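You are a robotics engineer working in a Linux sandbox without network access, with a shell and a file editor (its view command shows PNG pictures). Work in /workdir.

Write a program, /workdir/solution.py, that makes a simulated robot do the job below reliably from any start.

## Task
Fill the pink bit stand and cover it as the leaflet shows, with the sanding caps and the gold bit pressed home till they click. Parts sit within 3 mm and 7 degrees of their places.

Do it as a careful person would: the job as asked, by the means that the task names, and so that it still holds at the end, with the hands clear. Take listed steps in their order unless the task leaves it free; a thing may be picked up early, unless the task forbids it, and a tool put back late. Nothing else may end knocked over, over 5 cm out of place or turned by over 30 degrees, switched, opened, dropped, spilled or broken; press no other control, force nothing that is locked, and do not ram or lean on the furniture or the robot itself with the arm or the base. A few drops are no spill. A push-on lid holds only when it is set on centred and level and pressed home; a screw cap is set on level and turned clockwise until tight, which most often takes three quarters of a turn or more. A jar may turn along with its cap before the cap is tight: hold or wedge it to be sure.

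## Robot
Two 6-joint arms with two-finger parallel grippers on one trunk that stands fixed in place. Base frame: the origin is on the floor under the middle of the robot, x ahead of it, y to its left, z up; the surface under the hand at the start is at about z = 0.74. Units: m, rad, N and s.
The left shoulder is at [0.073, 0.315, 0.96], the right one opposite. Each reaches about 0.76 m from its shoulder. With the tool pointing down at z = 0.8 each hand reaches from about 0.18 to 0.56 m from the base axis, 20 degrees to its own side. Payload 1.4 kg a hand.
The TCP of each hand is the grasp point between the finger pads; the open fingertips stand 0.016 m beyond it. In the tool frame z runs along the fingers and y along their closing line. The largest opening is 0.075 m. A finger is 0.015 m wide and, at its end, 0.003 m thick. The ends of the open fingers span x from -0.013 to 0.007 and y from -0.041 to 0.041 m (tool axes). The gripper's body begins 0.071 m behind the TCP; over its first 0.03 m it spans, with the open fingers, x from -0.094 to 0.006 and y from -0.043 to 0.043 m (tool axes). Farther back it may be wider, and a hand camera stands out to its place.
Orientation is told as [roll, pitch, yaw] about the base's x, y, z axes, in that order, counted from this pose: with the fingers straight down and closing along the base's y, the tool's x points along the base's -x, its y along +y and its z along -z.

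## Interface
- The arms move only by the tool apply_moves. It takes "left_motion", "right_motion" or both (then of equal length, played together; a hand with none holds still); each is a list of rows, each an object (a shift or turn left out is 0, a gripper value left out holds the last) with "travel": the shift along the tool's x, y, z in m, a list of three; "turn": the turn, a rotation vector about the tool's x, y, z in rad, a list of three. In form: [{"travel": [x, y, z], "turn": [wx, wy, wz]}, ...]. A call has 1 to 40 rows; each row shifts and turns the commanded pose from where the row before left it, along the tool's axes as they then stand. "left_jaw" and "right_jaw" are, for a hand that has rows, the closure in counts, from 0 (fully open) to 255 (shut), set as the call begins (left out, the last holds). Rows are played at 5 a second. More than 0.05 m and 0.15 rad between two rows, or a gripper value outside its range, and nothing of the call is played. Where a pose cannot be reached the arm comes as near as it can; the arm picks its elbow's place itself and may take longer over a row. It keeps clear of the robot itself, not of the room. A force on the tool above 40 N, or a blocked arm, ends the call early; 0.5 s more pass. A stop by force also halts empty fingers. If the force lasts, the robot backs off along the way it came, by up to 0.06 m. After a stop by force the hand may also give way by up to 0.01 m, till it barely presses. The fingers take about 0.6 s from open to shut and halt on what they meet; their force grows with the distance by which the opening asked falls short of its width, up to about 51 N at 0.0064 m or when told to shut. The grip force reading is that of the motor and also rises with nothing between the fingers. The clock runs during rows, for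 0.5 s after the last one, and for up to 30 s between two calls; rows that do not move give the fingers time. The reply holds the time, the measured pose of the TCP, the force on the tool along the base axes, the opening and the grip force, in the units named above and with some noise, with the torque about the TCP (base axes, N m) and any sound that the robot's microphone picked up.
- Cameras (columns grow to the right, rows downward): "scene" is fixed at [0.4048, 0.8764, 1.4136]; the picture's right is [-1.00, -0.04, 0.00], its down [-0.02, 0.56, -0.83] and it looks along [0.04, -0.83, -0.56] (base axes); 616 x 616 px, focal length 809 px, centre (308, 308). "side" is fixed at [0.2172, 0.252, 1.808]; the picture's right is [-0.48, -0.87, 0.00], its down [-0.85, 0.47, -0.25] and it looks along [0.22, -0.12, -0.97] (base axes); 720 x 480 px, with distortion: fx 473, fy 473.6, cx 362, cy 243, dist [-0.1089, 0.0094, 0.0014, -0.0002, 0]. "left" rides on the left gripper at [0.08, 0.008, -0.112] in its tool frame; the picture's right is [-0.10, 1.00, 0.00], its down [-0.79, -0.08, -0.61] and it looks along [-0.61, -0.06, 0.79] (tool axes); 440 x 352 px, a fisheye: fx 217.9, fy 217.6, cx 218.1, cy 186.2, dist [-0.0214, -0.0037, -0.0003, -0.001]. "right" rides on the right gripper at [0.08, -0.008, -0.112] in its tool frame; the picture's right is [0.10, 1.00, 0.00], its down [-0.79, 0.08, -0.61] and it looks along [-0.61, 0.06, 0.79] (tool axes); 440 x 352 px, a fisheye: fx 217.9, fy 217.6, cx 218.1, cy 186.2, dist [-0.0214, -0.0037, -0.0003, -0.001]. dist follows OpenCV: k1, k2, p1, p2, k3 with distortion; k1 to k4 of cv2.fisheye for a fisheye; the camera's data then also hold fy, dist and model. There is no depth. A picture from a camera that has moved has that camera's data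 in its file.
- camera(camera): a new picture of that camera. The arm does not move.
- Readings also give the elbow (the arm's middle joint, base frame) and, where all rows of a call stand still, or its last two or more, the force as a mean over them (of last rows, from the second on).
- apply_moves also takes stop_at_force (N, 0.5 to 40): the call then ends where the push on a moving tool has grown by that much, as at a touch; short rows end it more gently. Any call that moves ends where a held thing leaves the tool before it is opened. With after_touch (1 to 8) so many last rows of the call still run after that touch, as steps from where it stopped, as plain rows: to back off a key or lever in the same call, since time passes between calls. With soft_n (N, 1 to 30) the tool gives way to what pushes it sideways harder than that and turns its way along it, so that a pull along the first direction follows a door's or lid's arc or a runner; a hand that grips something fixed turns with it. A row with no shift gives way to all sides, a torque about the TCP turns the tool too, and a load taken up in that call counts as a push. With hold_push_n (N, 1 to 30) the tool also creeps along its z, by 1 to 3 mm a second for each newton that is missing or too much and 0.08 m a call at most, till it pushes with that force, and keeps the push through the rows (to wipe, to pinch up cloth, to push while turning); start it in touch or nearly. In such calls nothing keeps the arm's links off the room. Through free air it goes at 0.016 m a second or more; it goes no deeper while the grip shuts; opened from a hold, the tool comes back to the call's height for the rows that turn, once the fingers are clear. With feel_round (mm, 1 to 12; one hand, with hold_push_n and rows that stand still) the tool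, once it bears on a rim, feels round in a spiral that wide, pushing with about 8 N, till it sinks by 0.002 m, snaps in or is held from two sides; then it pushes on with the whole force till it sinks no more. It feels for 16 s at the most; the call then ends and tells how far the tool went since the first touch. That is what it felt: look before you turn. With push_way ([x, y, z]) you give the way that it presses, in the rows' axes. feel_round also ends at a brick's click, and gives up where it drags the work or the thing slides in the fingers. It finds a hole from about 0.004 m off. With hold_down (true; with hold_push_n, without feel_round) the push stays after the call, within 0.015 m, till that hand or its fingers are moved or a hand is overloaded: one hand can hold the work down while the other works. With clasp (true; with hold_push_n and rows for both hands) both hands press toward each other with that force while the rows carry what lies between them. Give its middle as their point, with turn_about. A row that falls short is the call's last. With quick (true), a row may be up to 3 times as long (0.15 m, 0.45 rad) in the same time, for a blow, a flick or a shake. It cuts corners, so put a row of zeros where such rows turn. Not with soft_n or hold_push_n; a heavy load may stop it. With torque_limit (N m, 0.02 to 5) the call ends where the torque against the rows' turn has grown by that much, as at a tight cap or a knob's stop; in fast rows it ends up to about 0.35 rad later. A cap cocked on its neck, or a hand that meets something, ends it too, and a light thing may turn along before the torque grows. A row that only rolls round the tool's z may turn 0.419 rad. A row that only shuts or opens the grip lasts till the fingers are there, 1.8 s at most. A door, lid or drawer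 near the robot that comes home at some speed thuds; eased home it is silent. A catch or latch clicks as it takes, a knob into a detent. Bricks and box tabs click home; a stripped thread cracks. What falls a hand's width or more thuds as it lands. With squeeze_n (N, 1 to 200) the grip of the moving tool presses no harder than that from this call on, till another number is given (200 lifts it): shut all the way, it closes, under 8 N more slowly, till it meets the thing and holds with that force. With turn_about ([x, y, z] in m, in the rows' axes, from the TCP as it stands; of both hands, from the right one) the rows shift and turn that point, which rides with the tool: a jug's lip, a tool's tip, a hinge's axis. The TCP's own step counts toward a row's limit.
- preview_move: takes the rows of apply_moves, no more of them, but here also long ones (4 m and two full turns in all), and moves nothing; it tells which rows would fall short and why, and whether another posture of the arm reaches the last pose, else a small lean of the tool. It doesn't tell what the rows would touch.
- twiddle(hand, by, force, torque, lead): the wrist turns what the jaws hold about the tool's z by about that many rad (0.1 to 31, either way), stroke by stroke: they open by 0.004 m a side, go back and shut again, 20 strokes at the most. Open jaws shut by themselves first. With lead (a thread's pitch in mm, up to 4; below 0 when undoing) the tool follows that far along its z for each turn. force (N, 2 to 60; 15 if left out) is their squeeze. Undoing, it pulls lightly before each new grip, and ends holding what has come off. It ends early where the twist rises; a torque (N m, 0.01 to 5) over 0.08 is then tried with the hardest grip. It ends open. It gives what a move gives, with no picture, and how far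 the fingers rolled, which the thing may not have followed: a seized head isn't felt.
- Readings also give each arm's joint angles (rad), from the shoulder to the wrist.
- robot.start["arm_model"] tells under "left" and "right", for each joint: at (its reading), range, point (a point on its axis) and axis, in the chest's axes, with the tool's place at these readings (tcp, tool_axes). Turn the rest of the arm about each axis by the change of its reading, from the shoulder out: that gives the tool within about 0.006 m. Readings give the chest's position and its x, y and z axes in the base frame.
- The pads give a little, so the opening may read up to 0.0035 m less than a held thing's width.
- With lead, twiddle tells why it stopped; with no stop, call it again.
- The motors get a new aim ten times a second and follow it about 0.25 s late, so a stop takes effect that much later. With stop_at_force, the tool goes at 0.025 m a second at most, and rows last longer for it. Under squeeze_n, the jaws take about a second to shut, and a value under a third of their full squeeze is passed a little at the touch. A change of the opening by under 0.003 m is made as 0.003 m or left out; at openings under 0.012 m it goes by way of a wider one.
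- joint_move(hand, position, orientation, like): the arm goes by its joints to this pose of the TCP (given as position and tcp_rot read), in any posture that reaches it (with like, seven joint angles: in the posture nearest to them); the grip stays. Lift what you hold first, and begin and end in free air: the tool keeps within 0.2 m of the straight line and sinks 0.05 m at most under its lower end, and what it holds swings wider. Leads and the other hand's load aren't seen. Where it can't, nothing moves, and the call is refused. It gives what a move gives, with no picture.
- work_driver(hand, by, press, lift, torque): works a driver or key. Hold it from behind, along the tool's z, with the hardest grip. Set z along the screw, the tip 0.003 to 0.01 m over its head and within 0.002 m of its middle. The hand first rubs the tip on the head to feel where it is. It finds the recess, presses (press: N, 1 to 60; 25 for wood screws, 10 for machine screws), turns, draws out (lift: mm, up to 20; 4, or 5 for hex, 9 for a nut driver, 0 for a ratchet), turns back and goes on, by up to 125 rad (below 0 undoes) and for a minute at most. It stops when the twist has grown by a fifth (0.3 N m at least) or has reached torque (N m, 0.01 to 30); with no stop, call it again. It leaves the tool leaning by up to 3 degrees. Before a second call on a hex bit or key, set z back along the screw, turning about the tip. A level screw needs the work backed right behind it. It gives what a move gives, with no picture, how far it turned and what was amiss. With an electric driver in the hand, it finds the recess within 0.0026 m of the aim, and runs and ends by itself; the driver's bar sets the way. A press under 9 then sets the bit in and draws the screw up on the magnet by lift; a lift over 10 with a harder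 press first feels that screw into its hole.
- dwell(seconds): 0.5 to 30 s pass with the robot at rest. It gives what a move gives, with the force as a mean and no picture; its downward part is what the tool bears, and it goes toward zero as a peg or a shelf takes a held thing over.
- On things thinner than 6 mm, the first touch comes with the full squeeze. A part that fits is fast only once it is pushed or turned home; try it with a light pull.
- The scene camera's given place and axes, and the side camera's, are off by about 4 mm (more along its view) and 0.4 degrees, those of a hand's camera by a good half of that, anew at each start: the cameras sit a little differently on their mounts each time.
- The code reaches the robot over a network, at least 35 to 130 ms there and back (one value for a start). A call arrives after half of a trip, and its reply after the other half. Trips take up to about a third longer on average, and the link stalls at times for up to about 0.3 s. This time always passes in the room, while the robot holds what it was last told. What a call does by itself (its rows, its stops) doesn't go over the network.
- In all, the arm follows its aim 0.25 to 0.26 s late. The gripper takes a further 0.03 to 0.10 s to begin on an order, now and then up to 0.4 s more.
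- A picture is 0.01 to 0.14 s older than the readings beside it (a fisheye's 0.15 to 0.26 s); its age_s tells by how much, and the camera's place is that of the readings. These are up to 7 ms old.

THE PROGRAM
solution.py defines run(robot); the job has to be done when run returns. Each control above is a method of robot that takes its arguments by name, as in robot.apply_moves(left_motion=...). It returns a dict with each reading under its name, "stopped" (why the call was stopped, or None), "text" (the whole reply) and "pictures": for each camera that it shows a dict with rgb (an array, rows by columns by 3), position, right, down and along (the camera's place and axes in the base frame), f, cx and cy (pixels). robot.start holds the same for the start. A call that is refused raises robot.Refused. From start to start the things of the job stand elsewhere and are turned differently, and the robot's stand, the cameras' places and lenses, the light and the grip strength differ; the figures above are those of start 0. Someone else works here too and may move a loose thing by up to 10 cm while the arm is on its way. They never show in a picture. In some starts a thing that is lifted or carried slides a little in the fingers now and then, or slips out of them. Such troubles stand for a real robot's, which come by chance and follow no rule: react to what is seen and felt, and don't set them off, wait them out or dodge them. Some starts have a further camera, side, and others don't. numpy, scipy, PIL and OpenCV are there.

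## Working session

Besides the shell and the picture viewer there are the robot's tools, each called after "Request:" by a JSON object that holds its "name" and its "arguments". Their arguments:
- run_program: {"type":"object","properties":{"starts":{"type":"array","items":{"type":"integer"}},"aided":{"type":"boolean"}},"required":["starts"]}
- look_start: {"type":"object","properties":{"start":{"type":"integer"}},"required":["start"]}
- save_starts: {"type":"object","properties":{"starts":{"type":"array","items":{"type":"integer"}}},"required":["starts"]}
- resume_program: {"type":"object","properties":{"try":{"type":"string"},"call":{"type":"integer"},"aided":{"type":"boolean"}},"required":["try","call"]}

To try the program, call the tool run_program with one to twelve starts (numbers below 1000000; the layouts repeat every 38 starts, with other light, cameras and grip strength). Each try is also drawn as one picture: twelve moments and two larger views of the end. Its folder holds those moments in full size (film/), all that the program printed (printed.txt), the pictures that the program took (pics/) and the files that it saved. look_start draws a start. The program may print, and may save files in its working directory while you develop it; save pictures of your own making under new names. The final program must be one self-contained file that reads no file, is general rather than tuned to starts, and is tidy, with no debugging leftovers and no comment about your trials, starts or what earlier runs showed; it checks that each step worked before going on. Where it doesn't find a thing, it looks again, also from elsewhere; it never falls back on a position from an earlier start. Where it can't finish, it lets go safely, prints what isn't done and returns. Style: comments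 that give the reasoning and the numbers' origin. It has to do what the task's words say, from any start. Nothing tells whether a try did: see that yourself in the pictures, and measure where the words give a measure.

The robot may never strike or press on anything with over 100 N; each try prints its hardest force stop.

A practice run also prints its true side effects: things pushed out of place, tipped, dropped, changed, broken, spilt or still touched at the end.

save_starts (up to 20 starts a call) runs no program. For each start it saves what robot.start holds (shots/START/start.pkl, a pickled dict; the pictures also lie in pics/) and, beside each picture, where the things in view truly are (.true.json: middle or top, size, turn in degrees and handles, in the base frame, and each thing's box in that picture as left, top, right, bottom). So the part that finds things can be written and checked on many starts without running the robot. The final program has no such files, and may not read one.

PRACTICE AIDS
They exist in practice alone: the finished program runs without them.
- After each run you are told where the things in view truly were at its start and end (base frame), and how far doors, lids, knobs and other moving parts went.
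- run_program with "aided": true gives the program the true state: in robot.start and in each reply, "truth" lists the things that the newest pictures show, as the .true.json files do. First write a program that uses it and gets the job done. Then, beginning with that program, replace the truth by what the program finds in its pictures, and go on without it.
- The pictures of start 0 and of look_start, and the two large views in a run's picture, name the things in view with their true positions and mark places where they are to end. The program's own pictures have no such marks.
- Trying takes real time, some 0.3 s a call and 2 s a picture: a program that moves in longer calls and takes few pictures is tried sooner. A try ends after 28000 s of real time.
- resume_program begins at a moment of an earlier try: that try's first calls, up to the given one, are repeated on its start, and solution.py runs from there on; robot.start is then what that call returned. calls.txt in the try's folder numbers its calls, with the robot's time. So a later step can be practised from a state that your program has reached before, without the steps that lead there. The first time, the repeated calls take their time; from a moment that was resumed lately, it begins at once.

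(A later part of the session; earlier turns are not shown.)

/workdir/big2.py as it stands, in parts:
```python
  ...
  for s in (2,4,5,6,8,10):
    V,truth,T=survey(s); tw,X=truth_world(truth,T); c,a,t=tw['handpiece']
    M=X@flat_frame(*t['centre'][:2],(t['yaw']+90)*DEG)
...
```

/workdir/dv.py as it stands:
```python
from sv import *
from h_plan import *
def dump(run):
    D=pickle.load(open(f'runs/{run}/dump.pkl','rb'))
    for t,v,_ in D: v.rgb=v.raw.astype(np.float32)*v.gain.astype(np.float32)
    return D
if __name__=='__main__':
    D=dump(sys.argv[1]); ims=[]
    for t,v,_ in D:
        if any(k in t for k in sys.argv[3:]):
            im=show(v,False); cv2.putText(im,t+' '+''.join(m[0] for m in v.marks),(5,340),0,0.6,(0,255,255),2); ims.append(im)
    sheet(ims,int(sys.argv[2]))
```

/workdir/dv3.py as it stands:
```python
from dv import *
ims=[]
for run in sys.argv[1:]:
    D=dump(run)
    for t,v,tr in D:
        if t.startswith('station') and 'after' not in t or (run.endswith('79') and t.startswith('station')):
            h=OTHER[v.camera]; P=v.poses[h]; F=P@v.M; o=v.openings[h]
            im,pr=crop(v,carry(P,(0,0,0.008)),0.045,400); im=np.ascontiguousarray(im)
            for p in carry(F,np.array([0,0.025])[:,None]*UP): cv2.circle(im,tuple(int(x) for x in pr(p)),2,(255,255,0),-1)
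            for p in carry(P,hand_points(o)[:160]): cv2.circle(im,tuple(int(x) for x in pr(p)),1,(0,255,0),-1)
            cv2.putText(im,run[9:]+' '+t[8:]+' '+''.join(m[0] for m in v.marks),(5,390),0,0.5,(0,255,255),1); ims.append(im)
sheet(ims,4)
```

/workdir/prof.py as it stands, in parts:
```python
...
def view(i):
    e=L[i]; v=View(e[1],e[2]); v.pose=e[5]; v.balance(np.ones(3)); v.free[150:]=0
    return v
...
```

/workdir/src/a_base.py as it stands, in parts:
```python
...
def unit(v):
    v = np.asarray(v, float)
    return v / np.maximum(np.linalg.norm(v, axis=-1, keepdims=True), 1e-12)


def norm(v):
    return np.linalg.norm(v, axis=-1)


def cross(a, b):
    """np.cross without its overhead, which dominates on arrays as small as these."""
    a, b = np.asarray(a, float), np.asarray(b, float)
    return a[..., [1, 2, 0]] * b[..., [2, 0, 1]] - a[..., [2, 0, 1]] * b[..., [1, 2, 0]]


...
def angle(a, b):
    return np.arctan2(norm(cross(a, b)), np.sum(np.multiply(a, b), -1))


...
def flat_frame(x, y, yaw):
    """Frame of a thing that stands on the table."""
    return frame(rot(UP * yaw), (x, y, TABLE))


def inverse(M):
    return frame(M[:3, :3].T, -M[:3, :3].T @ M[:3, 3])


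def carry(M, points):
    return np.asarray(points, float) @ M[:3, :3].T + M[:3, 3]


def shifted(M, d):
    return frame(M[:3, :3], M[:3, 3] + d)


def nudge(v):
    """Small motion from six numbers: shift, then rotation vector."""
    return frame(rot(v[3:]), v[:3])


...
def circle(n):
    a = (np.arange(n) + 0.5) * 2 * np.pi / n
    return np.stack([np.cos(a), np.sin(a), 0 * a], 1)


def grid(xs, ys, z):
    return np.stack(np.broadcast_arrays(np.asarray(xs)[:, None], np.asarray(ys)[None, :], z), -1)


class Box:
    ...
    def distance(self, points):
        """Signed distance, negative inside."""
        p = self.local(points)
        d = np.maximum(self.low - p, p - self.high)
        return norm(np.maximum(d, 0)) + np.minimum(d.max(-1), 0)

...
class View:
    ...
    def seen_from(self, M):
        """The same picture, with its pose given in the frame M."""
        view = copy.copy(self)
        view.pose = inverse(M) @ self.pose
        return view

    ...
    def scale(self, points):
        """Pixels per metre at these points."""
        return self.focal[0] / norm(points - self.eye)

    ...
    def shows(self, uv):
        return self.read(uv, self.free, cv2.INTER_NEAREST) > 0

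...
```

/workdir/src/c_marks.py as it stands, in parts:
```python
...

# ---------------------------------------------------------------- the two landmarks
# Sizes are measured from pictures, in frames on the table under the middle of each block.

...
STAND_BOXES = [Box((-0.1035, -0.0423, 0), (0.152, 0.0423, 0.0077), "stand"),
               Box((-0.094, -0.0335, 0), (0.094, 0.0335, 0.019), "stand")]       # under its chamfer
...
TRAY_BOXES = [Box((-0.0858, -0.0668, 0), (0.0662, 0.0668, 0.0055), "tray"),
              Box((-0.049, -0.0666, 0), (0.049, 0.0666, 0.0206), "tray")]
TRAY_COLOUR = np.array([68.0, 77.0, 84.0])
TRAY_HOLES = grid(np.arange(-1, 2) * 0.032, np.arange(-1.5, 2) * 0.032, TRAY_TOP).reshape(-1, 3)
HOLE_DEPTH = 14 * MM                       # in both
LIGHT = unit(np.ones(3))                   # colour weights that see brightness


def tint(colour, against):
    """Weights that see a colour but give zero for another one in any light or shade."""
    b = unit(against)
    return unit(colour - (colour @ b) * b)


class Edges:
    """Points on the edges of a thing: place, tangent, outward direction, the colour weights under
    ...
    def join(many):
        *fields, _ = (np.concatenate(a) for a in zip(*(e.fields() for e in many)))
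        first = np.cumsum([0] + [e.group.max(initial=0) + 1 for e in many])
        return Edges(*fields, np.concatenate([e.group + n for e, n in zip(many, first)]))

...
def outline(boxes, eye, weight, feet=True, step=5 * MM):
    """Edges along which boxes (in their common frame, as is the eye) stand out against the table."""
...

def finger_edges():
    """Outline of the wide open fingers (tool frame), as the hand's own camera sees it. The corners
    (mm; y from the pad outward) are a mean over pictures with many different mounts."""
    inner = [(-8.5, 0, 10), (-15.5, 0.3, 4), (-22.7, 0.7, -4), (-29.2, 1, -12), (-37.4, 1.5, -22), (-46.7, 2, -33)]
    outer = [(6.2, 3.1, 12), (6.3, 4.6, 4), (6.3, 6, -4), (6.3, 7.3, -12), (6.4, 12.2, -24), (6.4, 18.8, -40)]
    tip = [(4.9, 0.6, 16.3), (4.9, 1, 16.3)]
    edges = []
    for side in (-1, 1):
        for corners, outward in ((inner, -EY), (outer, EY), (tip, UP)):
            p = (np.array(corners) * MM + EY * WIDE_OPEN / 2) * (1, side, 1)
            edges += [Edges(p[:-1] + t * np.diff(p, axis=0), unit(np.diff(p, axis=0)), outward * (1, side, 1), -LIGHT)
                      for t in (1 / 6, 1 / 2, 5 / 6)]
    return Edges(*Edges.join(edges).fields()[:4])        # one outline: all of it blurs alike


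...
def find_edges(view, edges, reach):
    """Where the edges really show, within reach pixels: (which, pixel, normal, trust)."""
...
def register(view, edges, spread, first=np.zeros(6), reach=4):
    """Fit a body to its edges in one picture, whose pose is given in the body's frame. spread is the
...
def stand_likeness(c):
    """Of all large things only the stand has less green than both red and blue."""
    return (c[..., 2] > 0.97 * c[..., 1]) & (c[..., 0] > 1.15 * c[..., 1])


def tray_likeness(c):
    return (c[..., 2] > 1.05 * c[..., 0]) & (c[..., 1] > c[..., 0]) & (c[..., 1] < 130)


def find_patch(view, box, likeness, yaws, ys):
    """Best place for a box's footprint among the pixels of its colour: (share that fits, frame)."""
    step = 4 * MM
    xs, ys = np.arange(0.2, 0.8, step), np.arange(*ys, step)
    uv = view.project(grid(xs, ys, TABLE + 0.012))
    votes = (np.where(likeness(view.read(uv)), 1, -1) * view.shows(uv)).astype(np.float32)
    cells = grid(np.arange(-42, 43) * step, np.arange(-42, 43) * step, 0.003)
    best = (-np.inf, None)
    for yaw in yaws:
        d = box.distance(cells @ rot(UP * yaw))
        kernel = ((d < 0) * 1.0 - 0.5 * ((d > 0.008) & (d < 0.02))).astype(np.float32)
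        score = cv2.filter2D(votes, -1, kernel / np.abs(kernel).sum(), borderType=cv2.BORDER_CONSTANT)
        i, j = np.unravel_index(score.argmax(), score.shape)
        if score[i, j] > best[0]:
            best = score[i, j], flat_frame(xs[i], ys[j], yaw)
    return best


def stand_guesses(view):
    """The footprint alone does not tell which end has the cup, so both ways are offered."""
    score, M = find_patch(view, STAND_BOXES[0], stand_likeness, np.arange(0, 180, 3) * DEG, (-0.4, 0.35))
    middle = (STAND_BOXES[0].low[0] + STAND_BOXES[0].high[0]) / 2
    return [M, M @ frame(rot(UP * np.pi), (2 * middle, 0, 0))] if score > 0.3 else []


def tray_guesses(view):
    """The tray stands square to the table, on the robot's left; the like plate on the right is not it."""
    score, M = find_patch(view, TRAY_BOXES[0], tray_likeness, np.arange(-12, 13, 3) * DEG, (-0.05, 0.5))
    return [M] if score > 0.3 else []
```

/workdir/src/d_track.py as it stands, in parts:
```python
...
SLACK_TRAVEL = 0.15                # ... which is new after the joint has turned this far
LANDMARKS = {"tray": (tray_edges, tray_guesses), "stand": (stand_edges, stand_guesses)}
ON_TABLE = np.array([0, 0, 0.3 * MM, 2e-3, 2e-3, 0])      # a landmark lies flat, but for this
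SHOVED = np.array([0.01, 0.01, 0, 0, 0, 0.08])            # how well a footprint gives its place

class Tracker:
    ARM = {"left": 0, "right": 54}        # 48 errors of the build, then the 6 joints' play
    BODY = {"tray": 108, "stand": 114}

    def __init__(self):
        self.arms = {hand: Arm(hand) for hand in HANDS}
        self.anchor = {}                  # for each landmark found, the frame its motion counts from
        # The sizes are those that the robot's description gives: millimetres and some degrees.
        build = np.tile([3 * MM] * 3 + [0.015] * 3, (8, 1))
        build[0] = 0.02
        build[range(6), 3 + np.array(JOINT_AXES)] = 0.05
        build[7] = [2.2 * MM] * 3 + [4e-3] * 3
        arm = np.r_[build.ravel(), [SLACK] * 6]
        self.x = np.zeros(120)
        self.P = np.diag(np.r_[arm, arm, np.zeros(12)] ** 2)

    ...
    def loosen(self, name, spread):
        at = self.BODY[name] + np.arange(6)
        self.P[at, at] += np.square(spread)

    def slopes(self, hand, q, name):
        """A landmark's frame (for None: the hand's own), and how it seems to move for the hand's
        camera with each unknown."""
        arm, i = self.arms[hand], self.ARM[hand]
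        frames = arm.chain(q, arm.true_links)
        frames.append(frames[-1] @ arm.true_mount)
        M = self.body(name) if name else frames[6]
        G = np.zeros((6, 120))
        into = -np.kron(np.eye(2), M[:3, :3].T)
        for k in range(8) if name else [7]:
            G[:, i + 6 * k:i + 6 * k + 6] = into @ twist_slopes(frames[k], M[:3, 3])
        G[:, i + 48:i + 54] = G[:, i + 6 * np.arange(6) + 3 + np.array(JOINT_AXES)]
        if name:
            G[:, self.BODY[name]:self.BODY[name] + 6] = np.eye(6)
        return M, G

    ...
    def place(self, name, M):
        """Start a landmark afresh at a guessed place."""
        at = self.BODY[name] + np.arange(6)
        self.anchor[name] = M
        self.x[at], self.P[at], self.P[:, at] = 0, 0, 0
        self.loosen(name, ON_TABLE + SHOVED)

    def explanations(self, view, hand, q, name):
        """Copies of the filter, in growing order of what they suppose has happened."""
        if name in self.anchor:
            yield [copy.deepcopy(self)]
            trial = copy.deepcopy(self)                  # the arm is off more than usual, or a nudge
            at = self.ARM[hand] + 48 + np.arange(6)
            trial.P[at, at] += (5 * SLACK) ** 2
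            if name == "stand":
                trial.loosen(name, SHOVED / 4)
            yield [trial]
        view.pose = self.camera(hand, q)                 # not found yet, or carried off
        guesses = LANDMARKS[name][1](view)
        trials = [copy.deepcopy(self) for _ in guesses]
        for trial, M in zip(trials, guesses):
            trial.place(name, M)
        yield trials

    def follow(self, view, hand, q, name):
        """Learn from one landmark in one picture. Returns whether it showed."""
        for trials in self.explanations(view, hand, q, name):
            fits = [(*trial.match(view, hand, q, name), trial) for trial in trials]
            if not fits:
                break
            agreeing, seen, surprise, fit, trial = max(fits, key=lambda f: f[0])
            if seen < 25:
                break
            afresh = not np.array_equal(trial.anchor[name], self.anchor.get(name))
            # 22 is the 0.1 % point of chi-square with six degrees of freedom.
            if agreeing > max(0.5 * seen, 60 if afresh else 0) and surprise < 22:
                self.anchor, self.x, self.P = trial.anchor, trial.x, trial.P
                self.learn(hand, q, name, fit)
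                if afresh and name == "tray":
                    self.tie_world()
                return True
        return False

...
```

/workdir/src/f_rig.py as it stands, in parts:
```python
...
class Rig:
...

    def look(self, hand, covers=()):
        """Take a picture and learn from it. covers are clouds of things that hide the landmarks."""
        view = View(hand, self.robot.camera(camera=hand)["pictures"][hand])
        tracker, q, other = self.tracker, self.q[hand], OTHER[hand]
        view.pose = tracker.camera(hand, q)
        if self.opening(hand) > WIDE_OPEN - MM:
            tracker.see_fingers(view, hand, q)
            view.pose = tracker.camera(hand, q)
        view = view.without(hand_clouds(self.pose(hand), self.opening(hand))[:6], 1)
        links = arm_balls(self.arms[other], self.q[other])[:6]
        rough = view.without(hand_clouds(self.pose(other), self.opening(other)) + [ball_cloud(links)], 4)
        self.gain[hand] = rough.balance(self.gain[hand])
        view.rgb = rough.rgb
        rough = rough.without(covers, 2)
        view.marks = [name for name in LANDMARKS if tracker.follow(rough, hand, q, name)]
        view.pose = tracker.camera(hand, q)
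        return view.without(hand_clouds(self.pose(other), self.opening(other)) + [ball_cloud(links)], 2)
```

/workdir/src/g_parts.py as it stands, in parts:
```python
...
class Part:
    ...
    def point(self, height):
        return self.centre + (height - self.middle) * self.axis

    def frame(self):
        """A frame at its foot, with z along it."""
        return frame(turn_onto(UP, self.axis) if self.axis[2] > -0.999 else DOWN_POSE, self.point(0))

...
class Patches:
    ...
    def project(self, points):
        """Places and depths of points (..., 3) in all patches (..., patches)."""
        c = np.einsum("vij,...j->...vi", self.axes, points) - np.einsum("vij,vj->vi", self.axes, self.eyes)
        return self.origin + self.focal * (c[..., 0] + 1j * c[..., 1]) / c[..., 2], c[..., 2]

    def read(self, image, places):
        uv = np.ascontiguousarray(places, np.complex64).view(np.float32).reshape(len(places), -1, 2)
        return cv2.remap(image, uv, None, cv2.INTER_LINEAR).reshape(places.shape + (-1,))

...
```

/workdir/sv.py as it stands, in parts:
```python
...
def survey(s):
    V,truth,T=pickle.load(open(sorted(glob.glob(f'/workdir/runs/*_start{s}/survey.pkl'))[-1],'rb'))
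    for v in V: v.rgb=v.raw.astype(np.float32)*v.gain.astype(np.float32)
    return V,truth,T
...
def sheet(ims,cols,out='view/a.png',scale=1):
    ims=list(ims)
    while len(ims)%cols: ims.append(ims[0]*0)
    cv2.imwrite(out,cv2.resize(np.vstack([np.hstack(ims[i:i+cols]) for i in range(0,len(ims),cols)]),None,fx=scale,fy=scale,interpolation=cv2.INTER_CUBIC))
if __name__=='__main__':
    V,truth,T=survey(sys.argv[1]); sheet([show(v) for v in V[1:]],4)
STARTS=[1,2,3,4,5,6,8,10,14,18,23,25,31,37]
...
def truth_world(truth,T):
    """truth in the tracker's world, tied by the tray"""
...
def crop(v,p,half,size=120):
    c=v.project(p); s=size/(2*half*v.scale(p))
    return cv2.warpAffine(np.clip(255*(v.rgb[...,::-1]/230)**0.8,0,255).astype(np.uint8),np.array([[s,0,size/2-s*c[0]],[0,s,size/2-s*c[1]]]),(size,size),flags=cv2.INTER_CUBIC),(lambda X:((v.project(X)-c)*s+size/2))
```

View /workdir/view/a.png

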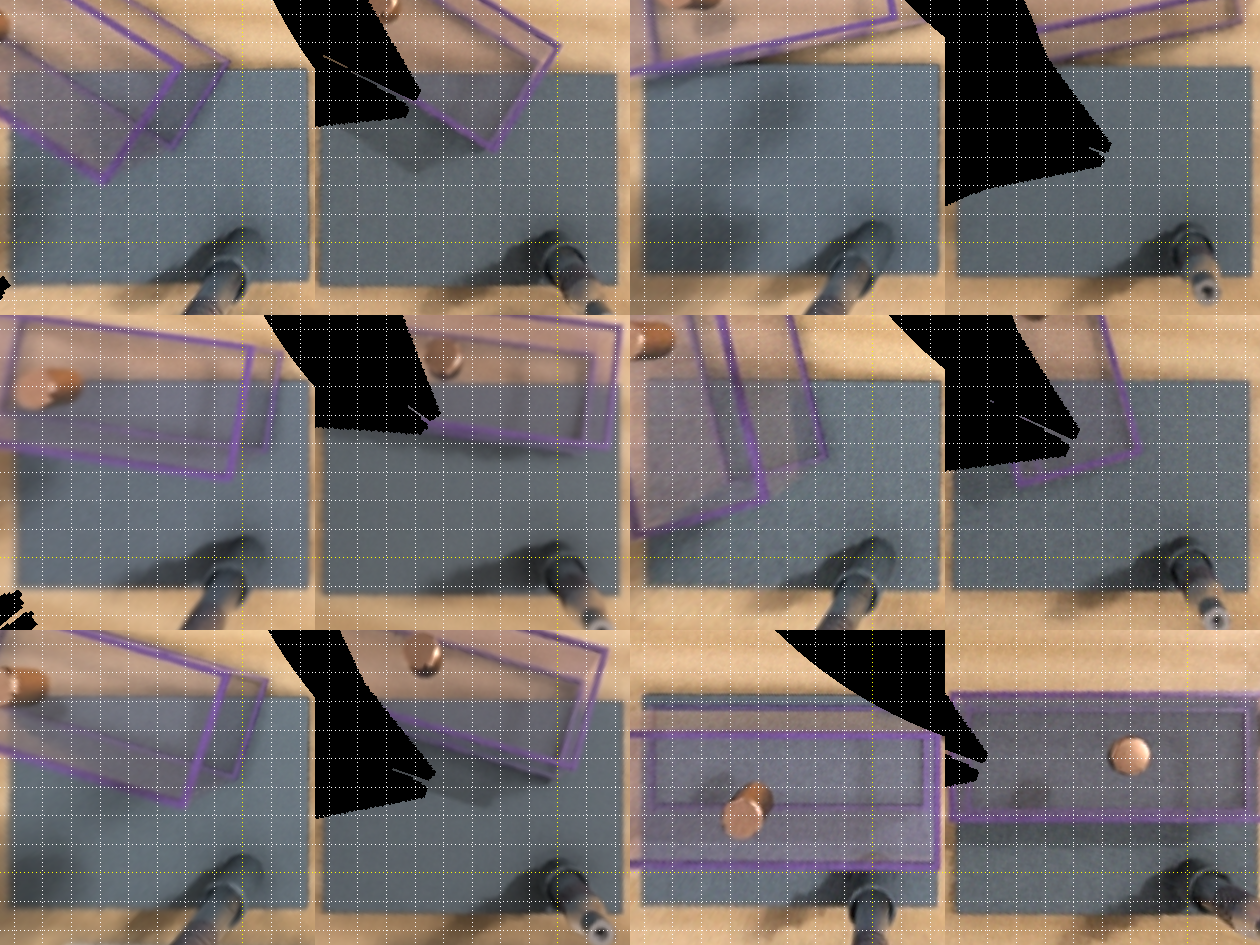

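```bash
cd /workdir; python - <<'E'
import re
p='src/c_marks.py'; s=open(p).read()
s=s.replace('''# ---------------------------------------------------------------- the two landmarks
# Sizes are measured from pictures, in frames on the table under the middle of each block.''','''# ---------------------------------------------------------------- the landmarks
# Sizes are measured from pictures, in frames under the middle of each block, plate or cover.''')
s=s.replace('''HOLE_DEPTH = 14 * MM                       # in both
''','''HOLE_DEPTH = 14 * MM                       # in both

PLATE_BOX = Box((-0.075, -0.105, 0), (0.075, 0.105, 0.006), "tray")
HOLDER = np.array([0.049, 0.059, 0.006])     # where the handpiece's foot stands on the plate
HOLDER_BOX = Box(HOLDER - (0.015, 0.015, 0), HOLDER + (0.015, 0.015, 0.032), "tray")

COVER_BOX = Box((-0.097, -0.036, 0), (0.097, 0.036, 0.061))
KNOB_BOX = Box((-0.010, -0.010, 0.061), (0.010, 0.010, 0.075))
COVER_RIMS = [(0.096, 0.035, 0.001), (0.096, 0.035, 0.060)]      # the purple frames' centre lines
PURPLE = unit([0.5, -1, 0.5])              # colour weights that see those, and neither wood nor plate
''')
s=s.replace('''def finger_edges():''','''def plate_edges(eye):
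    return outline([PLATE_BOX], eye, -tint(WOOD, TRAY_COLOUR), step=6 * MM)


def cover_edges(eye):
    """Both sides of each bar of the two frames; the clear walls hide none of them."""
    bars = []
    for x, y, z in COVER_RIMS:
        corners = np.array([(x, y, z), (-x, y, z), (-x, -y, z), (x, -y, z)])
        for a, b in zip(corners, np.roll(corners, 1, 0)):
            p = a + np.linspace(0.06, 0.94, int(norm(b - a) / 0.012) + 2)[:, None] * (b - a)
            sideways = unit(cross(b - a, p - eye))
            bars += [Edges(p + side * 1.4 * MM * sideways, unit(b - a), side * sideways, PURPLE) for side in (-1, 1)]
    return Edges.join(bars)


def finger_edges():''')
s=s.replace('''def find_patch(view, box, likeness, yaws, ys):
    """Best place for a box's footprint among the pixels of its colour: (share that fits, frame)."""
    step = 4 * MM
    xs, ys = np.arange(0.2, 0.8, step), np.arange(*ys, step)
    uv = view.project(grid(xs, ys, TABLE + 0.012))
    votes = (np.where(likeness(view.read(uv)), 1, -1) * view.shows(uv)).astype(np.float32)
    cells = grid(np.arange(-42, 43) * step, np.arange(-42, 43) * step, 0.003)
    best = (-np.inf, None)
    for yaw in yaws:
        d = box.distance(cells @ rot(UP * yaw))
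        kernel = ((d < 0) * 1.0 - 0.5 * ((d > 0.008) & (d < 0.02))).astype(np.float32)
        score = cv2.filter2D(votes, -1, kernel / np.abs(kernel).sum(), borderType=cv2.BORDER_CONSTANT)
        i, j = np.unravel_index(score.argmax(), score.shape)
        if score[i, j] > best[0]:
            best = score[i, j], flat_frame(xs[i], ys[j], yaw)
    return best
''','''def filled(d):
    """Template of a footprint with a bare band round it, by the distance from its outline."""
    return (d < 0) * 1.0 - 0.5 * ((d > 0.008) & (d < 0.02))


def find_shape(view, image, height, box, template, yaws, ys):
    """Best place for a box's outline in an image of votes, taken to lie at a height: (score, frame)."""
    step = 4 * MM
    xs, ys = np.arange(0.15, 0.8, step), np.arange(*ys, step)
    uv = view.project(grid(xs, ys, TABLE + height))
    votes = view.read(uv, image.astype(np.float32)) * view.shows(uv)
    cells = grid(np.arange(-42, 43) * step, np.arange(-42, 43) * step, 0)
    prism = Box(box.low - UP, box.high + UP)
    best = (-np.inf, None)
    for yaw in yaws:
        kernel = template(prism.distance(cells @ rot(UP * yaw))).astype(np.float32)
        score = cv2.filter2D(votes, -1, kernel / np.abs(kernel).sum(), borderType=cv2.BORDER_CONSTANT)
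        i, j = np.unravel_index(score.argmax(), score.shape)
        if score[i, j] > best[0]:
            best = score[i, j], flat_frame(xs[i], ys[j], yaw)
    return best
''')
s=s.replace('''    score, M = find_patch(view, STAND_BOXES[0], stand_likeness, np.arange(0, 180, 3) * DEG, (-0.4, 0.35))''','''    votes = 2.0 * stand_likeness(view.rgb) - 1
    score, M = find_shape(view, votes, 0.012, STAND_BOXES[0], filled, np.arange(0, 180, 3) * DEG, (-0.4, 0.35))''')
s=s.replace('''    score, M = find_patch(view, TRAY_BOXES[0], tray_likeness, np.arange(-12, 13, 3) * DEG, (-0.05, 0.5))
    return [M] if score > 0.3 else []
''','''    votes = 2.0 * tray_likeness(view.rgb) - 1
    score, M = find_shape(view, votes, 0.012, TRAY_BOXES[0], filled, np.arange(-12, 13, 3) * DEG, (-0.05, 0.5))
    return [M] if score > 0.3 else []


def plate_guesses(view):
    """Part of the plate is seen through the cover, which makes it redder but leaves it dark."""
    c = view.rgb
    votes = 2.0 * ((c[..., 2] > 0.95 * c[..., 0]) & (c[..., 1] < 130)) - 1
    score, M = find_shape(view, votes, 0.006, PLATE_BOX, filled, np.arange(-24, 25, 3) * DEG, (-0.6, 0.0))
    return [M] if score > 0.3 else []


def cover_guesses(view):
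    """The upper frame is the brighter and more often in sight; the cover may lean on the plate's edge."""
    purple = cv2.GaussianBlur(view.rgb @ PURPLE.astype(np.float32), (0, 0), 1)
    votes = np.clip(cv2.morphologyEx(purple, cv2.MORPH_TOPHAT, np.ones((7, 7))) / 10, 0, 1)
    score, M = find_shape(view, cv2.GaussianBlur(votes, (0, 0), 1.5), 0.064, COVER_BOX,
                          lambda d: (np.abs(d + MM) < 3 * MM) * 1.0, np.arange(0, 180, 3) * DEG, (-0.62, 0.35))
    return [shifted(M, UP * 4 * MM)] if score > 0.15 else []
''')
open(p,'w').write(s)
p='src/d_track.py'; s=open(p).read()
s=s.replace('''LANDMARKS = {"tray": (tray_edges, tray_guesses), "stand": (stand_edges, stand_guesses)}
ON_TABLE = np.array([0, 0, 0.3 * MM, 2e-3, 2e-3, 0])      # a landmark lies flat, but for this
''','''LANDMARKS = {"tray": (tray_edges, tray_guesses), "stand": (stand_edges, stand_guesses),
             "plate": (plate_edges, plate_guesses), "cover": (cover_edges, cover_guesses)}
ON_TABLE = np.array([0, 0, 0.3 * MM, 2e-3, 2e-3, 0])      # a landmark lies flat, but for this
PROPPED = np.array([0, 0, 3 * MM, 0.06, 0.03, 0])         # the cover need not
''')
s=s.replace('''    BODY = {"tray": 108, "stand": 114}
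''','''    BODY = {name: 108 + 6 * k for k, name in enumerate(LANDMARKS)}
''')
s=s.replace('''        self.x = np.zeros(120)
        self.P = np.diag(np.r_[arm, arm, np.zeros(12)] ** 2)''','''        self.P = np.diag(np.r_[arm, arm, np.zeros(6 * len(LANDMARKS))] ** 2)
        self.x = np.zeros(len(self.P))''')
s=s.replace("G = np.zeros((6, 120))","G = np.zeros((6, len(self.x)))")
s=s.replace("self.loosen(name, ON_TABLE + SHOVED)","self.loosen(name, SHOVED + (PROPPED if name == \"cover\" else ON_TABLE))")
s=s.replace('''            if name == "stand":
                trial.loosen''','''            if name != "tray":
                trial.loosen''')
s=s.replace("agreeing > max(0.5 * seen, 60 if afresh else 0)","agreeing > max(0.5 * seen, 45 if afresh else 0)")
open(p,'w').write(s)
p='src/f_rig.py'; s=open(p).read()
s=s.replace("def look(self, hand, covers=()):","def look(self, hand, marks=(\"tray\", \"stand\"), covers=()):").replace("for name in LANDMARKS if tracker.follow","for name in marks if tracker.follow")
open(p,'w').write(s)
E
cat > big3.py <<'E'
from sv import *
import c_marks
def fitbody(v,M,edges_fn,spread):
    S=np.diag(spread**2)
    for r in (9,4):
        L=v.seen_from(M); e=edges_fn(L.eye); mo,cov,ag=register(L,e,S,np.zeros(6),r); M=M@mo
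    L=v.seen_from(M); return M,ag,L.shows(L.project(e.point)).sum()
if __name__=='__main__':
  offs=[];res=[]
  for s in STARTS:
    V,truth,T=survey(s); tw,X=truth_world(truth,T); row=[]
    t=tw['cover'][2]; Ct=X@flat_frame(*t['centre'][:2],t['yaw']*DEG)
    h=tw['handpiece'][2]; Ht=X@flat_frame(*h['centre'][:2],(h['yaw']+90)*DEG)
    for v in V[10:13]:
        g=cover_guesses(v)
        if not g: row.append('c-'); 
        else:
            M,ag,n=fitbody(v,g[0],cover_edges,SHOVED+PROPPED); d=carry(M,(0,0,0.0375))-tw['cover'][0]; y=(np.arctan2(M[1,0],M[0,0])-np.arctan2(Ct[1,0],Ct[0,0])+np.pi/2)%np.pi-np.pi/2
            row.append(f'c {ag:.0f}/{n} {np.round(d/MM).astype(int)} y{y/DEG:.0f} t{angle(M[:3,2],UP)/DEG:.0f}/{t["tilt"]}')
            if ag>0.6*n:
                L=v.seen_from(M); e=cover_edges(L.eye); ok,uv,nn,tr=find_edges(L,e,3); res+=list(zip(e.group[ok],np.sum((uv-L.project(e.point[ok]))*nn,1)/L.scale(e.point[ok])/MM))
        g=plate_guesses(v)
        if not g: row.append('p-')
        else:
            M,ag,n=fitbody(v,g[0],plate_edges,SHOVED+ON_TABLE+np.array([0,0,.002,.01,.01,0])); o=carry(inverse(M),Ht[:3,3])[:2]; row.append(f'p {ag:.0f}/{n} {np.round(o/MM).astype(int)}')
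    print(s,' | '.join(row))
  res=np.array(res); print([round(np.median(res[res[:,0]==g,1]),2) for g in range(16)])
E
python big3.py
```

```text
1 c 63/182 [ 1 -4 -6] y-1 t1/0 | p 87/102 [50 62] | c 82/135 [-1 -1 -5] y-1 t1/0 | p 95/113 [51 61] | c 60/125 [ 3  2 -8] y-0 t1/0 | p-
2 c 85/200 [11 14 -1] y-1 t5/3 | p 108/120 [46 60] | c 69/112 [ 4  0 -6] y-0 t3/3 | p 97/103 [45 63] | c 60/102 [ 1  1 -5] y0 t3/3 | p 95/107 [50 63]
3 c 113/200 [ 4 -2 -5] y0 t4/3 | p 100/120 [47 62] | c 92/200 [ 0  0 -5] y0 t3/3 | p 88/102 [51 61] | c 70/182 [ 0  1 -6] y0 t4/3 | p 74/98 [50 62]
4 c 92/166 [ -2  -6 -11] y-0 t3/3 | p 108/120 [49 62] | c 73/138 [-2  1 -8] y0 t3/3 | p 87/93 [50 59] | c- | p 77/84 [49 60]
5 c 91/198 [-1 13 -3] y-0 t6/5 | p 98/120 [49 61] | c 57/120 [ -1   1 -10] y0 t0/5 | p 95/102 [48 61] | c 80/145 [ 2  1 -8] y0 t6/5 | p 100/109 [50 61]
6 c 116/197 [ 1 -1 -6] y-0 t2/3 | p 106/120 [48 60] | c 93/125 [-2 -2 -5] y-0 t2/3 | p 91/98 [50 62] | c 60/86 [ 0  1 -6] y-0 t3/3 | p 85/94 [50 63]
8 c 117/200 [ 2 -2 -5] y-0 t5/5 | p 109/120 [48 61] | c 85/146 [ -1   5 -12] y-0 t5/5 | p 94/100 [46 60] | c 54/112 [ 1  0 -5] y0 t6/5 | p 80/94 [50 62]
10 c 134/192 [ 2  1 -4] y-0 t1/0 | p 96/105 [49 58] | c 103/187 [3 3 0] y-0 t1/0 | p 79/113 [50 58] | c 110/200 [ 0  0 -2] y0 t1/0 | p 100/117 [50 62]
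14 c 104/196 [ 4  0 -5] y-0 t1/0 | p 112/120 [46 60] | c 112/200 [ 4  0 -6] y-0 t1/0 | p 95/115 [48 65] | c 86/196 [ 2  2 -6] y0 t1/0 | p 108/117 [49 59]
18 c 65/153 [ 2 -5 -6] y0 t1/0 | p 90/107 [50 62] | c 80/145 [ 1 -3 -4] y0 t1/0 | p 73/91 [51 61] | c 87/176 [ 1  0 -5] y0 t0/0 | p 75/99 [49 60]
23 c 106/200 [ 0 -2 -5] y-1 t1/0 | p 93/120 [51 62] | c 80/149 [-2  0 -3] y-1 t2/0 | p 90/100 [52 62] | c 83/152 [ 0  1 -5] y-0 t1/0 | p 73/100 [51 63]
25 c 79/200 [ 1 -4 -6] y-1 t1/0 | p 108/120 [50 63] | c 42/68 [ 1 -1 -2] y-0 t1/0 | p 66/79 [56 60] | c 30/151 [ 3 96 -6] y-0 t1/0 | p 51/59 [49 60]
31 c 75/200 [ 2 -3 -5] y-1 t1/0 | p 88/113 [49 63] | c 81/162 [ 0 -1 -5] y-0 t1/0 | p 77/96 [51 61] | c 70/192 [ 2  0 -5] y0 t1/0 | p-
37 c 101/166 [  2  -6 -10] y-0 t3/2 | p 101/114 [48 61] | c 71/146 [-3  1 -6] y-0 t2/2 | p 96/100 [51 60] | c 47/100 [ 0  0 -7] y0 t3/2 | p 90/101 [50 62]
[np.float64(1.29), np.float64(1.1), np.float64(1.02), np.float64(1.22), np.float64(0.02), np.float64(2.52), np.float64(1.03), np.float64(0.98), np.float64(0.74), np.float64(0.59), np.float64(0.83), np.float64(0.57), np.float64(1.21), np.float64(0.82), np.float64(1.06), np.float64(0.63)]
```

```bash
cd /workdir; cat > big4.py <<'E'
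from big3 import *
from scipy.optimize import minimize
def rimpts(a,b,z):
    c=np.array([(a,b,z),(-a,b,z),(-a,-b,z),(a,-b,z)]); return np.concatenate([p+np.linspace(.06,.94,20)[:,None]*(q-p) for p,q in zip(c,np.roll(c,1,0))])
ims=[]
for s in (10,14,18,23,31,3):
    V,truth,T=survey(s); tw,X=truth_world(truth,T)
    t=tw['cover'][2]; h=tw['handpiece'][2]; Ht=X@flat_frame(*h['centre'][:2],(h['yaw']+90)*DEG); Pt=Ht@frame(None,(-0.05,-0.061,0))
    W=[]
    for v in V[10:13]:
        M,ag,n=fitbody(v,Pt,plate_edges,np.array([.003,.003,.002,.004,.004,.01])); v.pose=Pt@inverse(M)@v.pose
        v.pu=cv2.GaussianBlur(cv2.morphologyEx(cv2.GaussianBlur(v.rgb@PURPLE.astype(np.float32),(0,0),0.7),cv2.MORPH_TOPHAT,np.ones((9,9))),(0,0),0.8)*v.free; W.append(v)
    C=X@flat_frame(*t['centre'][:2],t['yaw']*DEG); out=[]
    for z0 in (0.007,0.060):
        best=None
        for zz in (-0.008,-0.004,0,0.004):
            def f(x):
                P=carry(C@nudge(np.r_[x[0]*MM,x[1]*MM,0,x[6]*0.01,x[7]*0.01,x[2]*0.01]),rimpts(0.096+x[3]*MM,0.035+x[4]*MM,z0+zz+x[5]*MM))
                return -np.mean([v.read(v.project(P),v.pu,cv2.INTER_CUBIC).mean() for v in W])
            r=minimize(f,np.zeros(8),method='Powell',options=dict(xtol=0.02,ftol=1e-4))
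            if best is None or r.fun<best[0]: best=(r.fun,r.x[:2],96+r.x[3],35+r.x[4],(z0+zz)/MM+r.x[5])
        out.append(np.round(np.r_[best],1))
    print(s,*out)
    if s in(10,14,23):
      for v in W:
        im,pr=crop(v,carry(C,(0,0,0.07)),0.03,300)
        for z in (0.06,0.081):
            for p in pr(carry(C,circle(16)*0.01+UP*z)): cv2.circle(im,tuple(int(x) for x in p),1,(0,255,0),-1)
        ims.append(im)
sheet(ims,5)
E
python big4.py
```

```text
10 [-6.   0.9  1.3 95.  35.5  7.8] [-11.9   2.    3.6  95.   34.4  61.5]
14 [-7.3 -1.4  2.1 95.  33.5  5. ] [-11.   -3.2   2.1  94.   34.2  62.3]
18 [-4.7 -0.2 -1.2 97.3 34.9  9.2] [-8.1 -1.  -1.4 95.6 34.4 64.8]
23 [-6.7  1.8  2.2 97.1 35.2  7.4] [-11.4  -0.2   1.   94.3  34.3  65.3]
31 [-5.4  2.   2.4 97.8 34.   5.1] [-9.7  0.9  2.9 96.2 34.2 63. ]
3 [-6.4 -2.8  1.3 95.3 34.2 10.2] [-12.4  -2.5   1.9  95.4  34.5  64.6]
```

View /workdir/view/a.png

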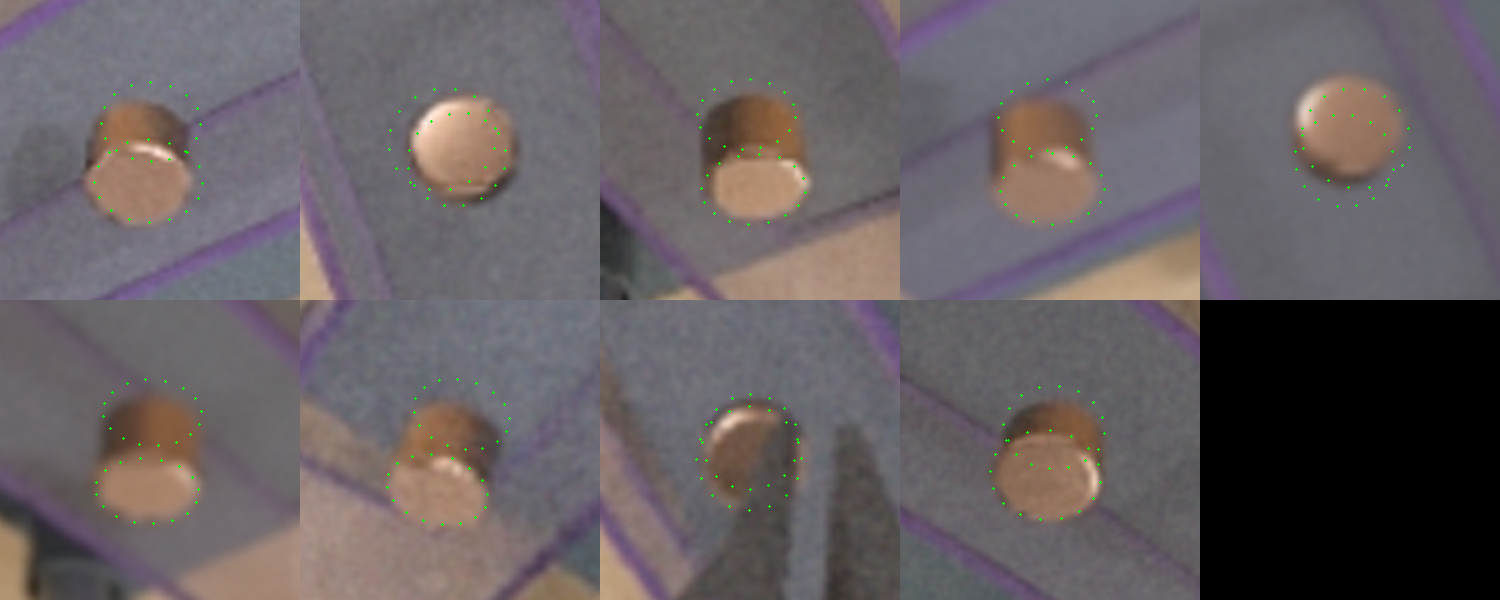

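```bash
cd /workdir; python - <<'E'
p='src/c_marks.py'; s=open(p).read()
s=s.replace('''COVER_BOX = Box((-0.097, -0.036, 0), (0.097, 0.036, 0.061))
KNOB_BOX = Box((-0.010, -0.010, 0.061), (0.010, 0.010, 0.075))
COVER_RIMS = [(0.096, 0.035, 0.001), (0.096, 0.035, 0.060)]  ''','''COVER_BOX = Box((-0.097, -0.036, 0), (0.097, 0.036, 0.059))
KNOB_BOX = Box((-0.009, -0.009, 0.059), (0.009, 0.009, 0.075))
COVER_RIMS = [(0.0955, 0.0346, 0.0015), (0.0952, 0.0344, 0.0575)]  ''').replace("side * 1.4 * MM * sideways","side * 2.1 * MM * sideways").replace("HOLDER = np.array([0.049, 0.059, 0.006])","HOLDER = np.array([0.050, 0.061, 0.006])").replace("1.5), 0.064, COVER_BOX","1.5), 0.062, COVER_BOX")
open(p,'w').write(s)
E
python big3.py | cut -c1-200 | sed -n '1p;2p;5p;8p;12p;15p'; python dv3.py 018_start{3,41,117,2,4,5}
```

```text
1 c 69/175 [-1  0 -2] y-0 t0/0 | p 87/102 [50 62] | c 83/128 [-2  0  0] y-1 t1/0 | p 95/113 [51 61] | c 59/118 [ 0  1 -2] y-0 t0/0 | p-
2 c 136/192 [ 4  1 -2] y1 t4/3 | p 108/120 [46 60] | c 74/109 [ 4  2 -4] y-1 t6/3 | p 97/103 [45 63] | c 61/100 [0 0 0] y0 t3/3 | p 95/107 [50 63]
5 c 101/190 [-2 14  1] y-0 t5/5 | p 98/120 [49 61] | c 61/116 [-1  1 -4] y0 t1/5 | p 95/102 [48 61] | c 84/140 [ 1  0 -4] y0 t6/5 | p 100/109 [50 61]
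10 c 141/184 [1 1 0] y-0 t0/0 | p 96/105 [49 58] | c 102/178 [3 2 5] y-0 t0/0 | p 79/113 [50 58] | c 109/192 [-1 -2  2] y-0 t1/0 | p 100/117 [50 62]
25 c 85/192 [ 0 -1 -3] y-1 t0/0 | p 108/120 [50 63] | c 45/64 [ 1 -1 -1] y-0 t1/0 | p 66/79 [56 60] | c 42/72 [ 2 -1 -2] y-0 t1/0 | p 51/59 [49 60]
[np.float64(0.37), np.float64(0.18), np.float64(0.42), np.float64(0.04), np.float64(0.33), np.float64(0.73), np.float64(0.5), np.float64(0.2), np.float64(-0.15), np.float64(0.04), np.float64(-0.03), n
```

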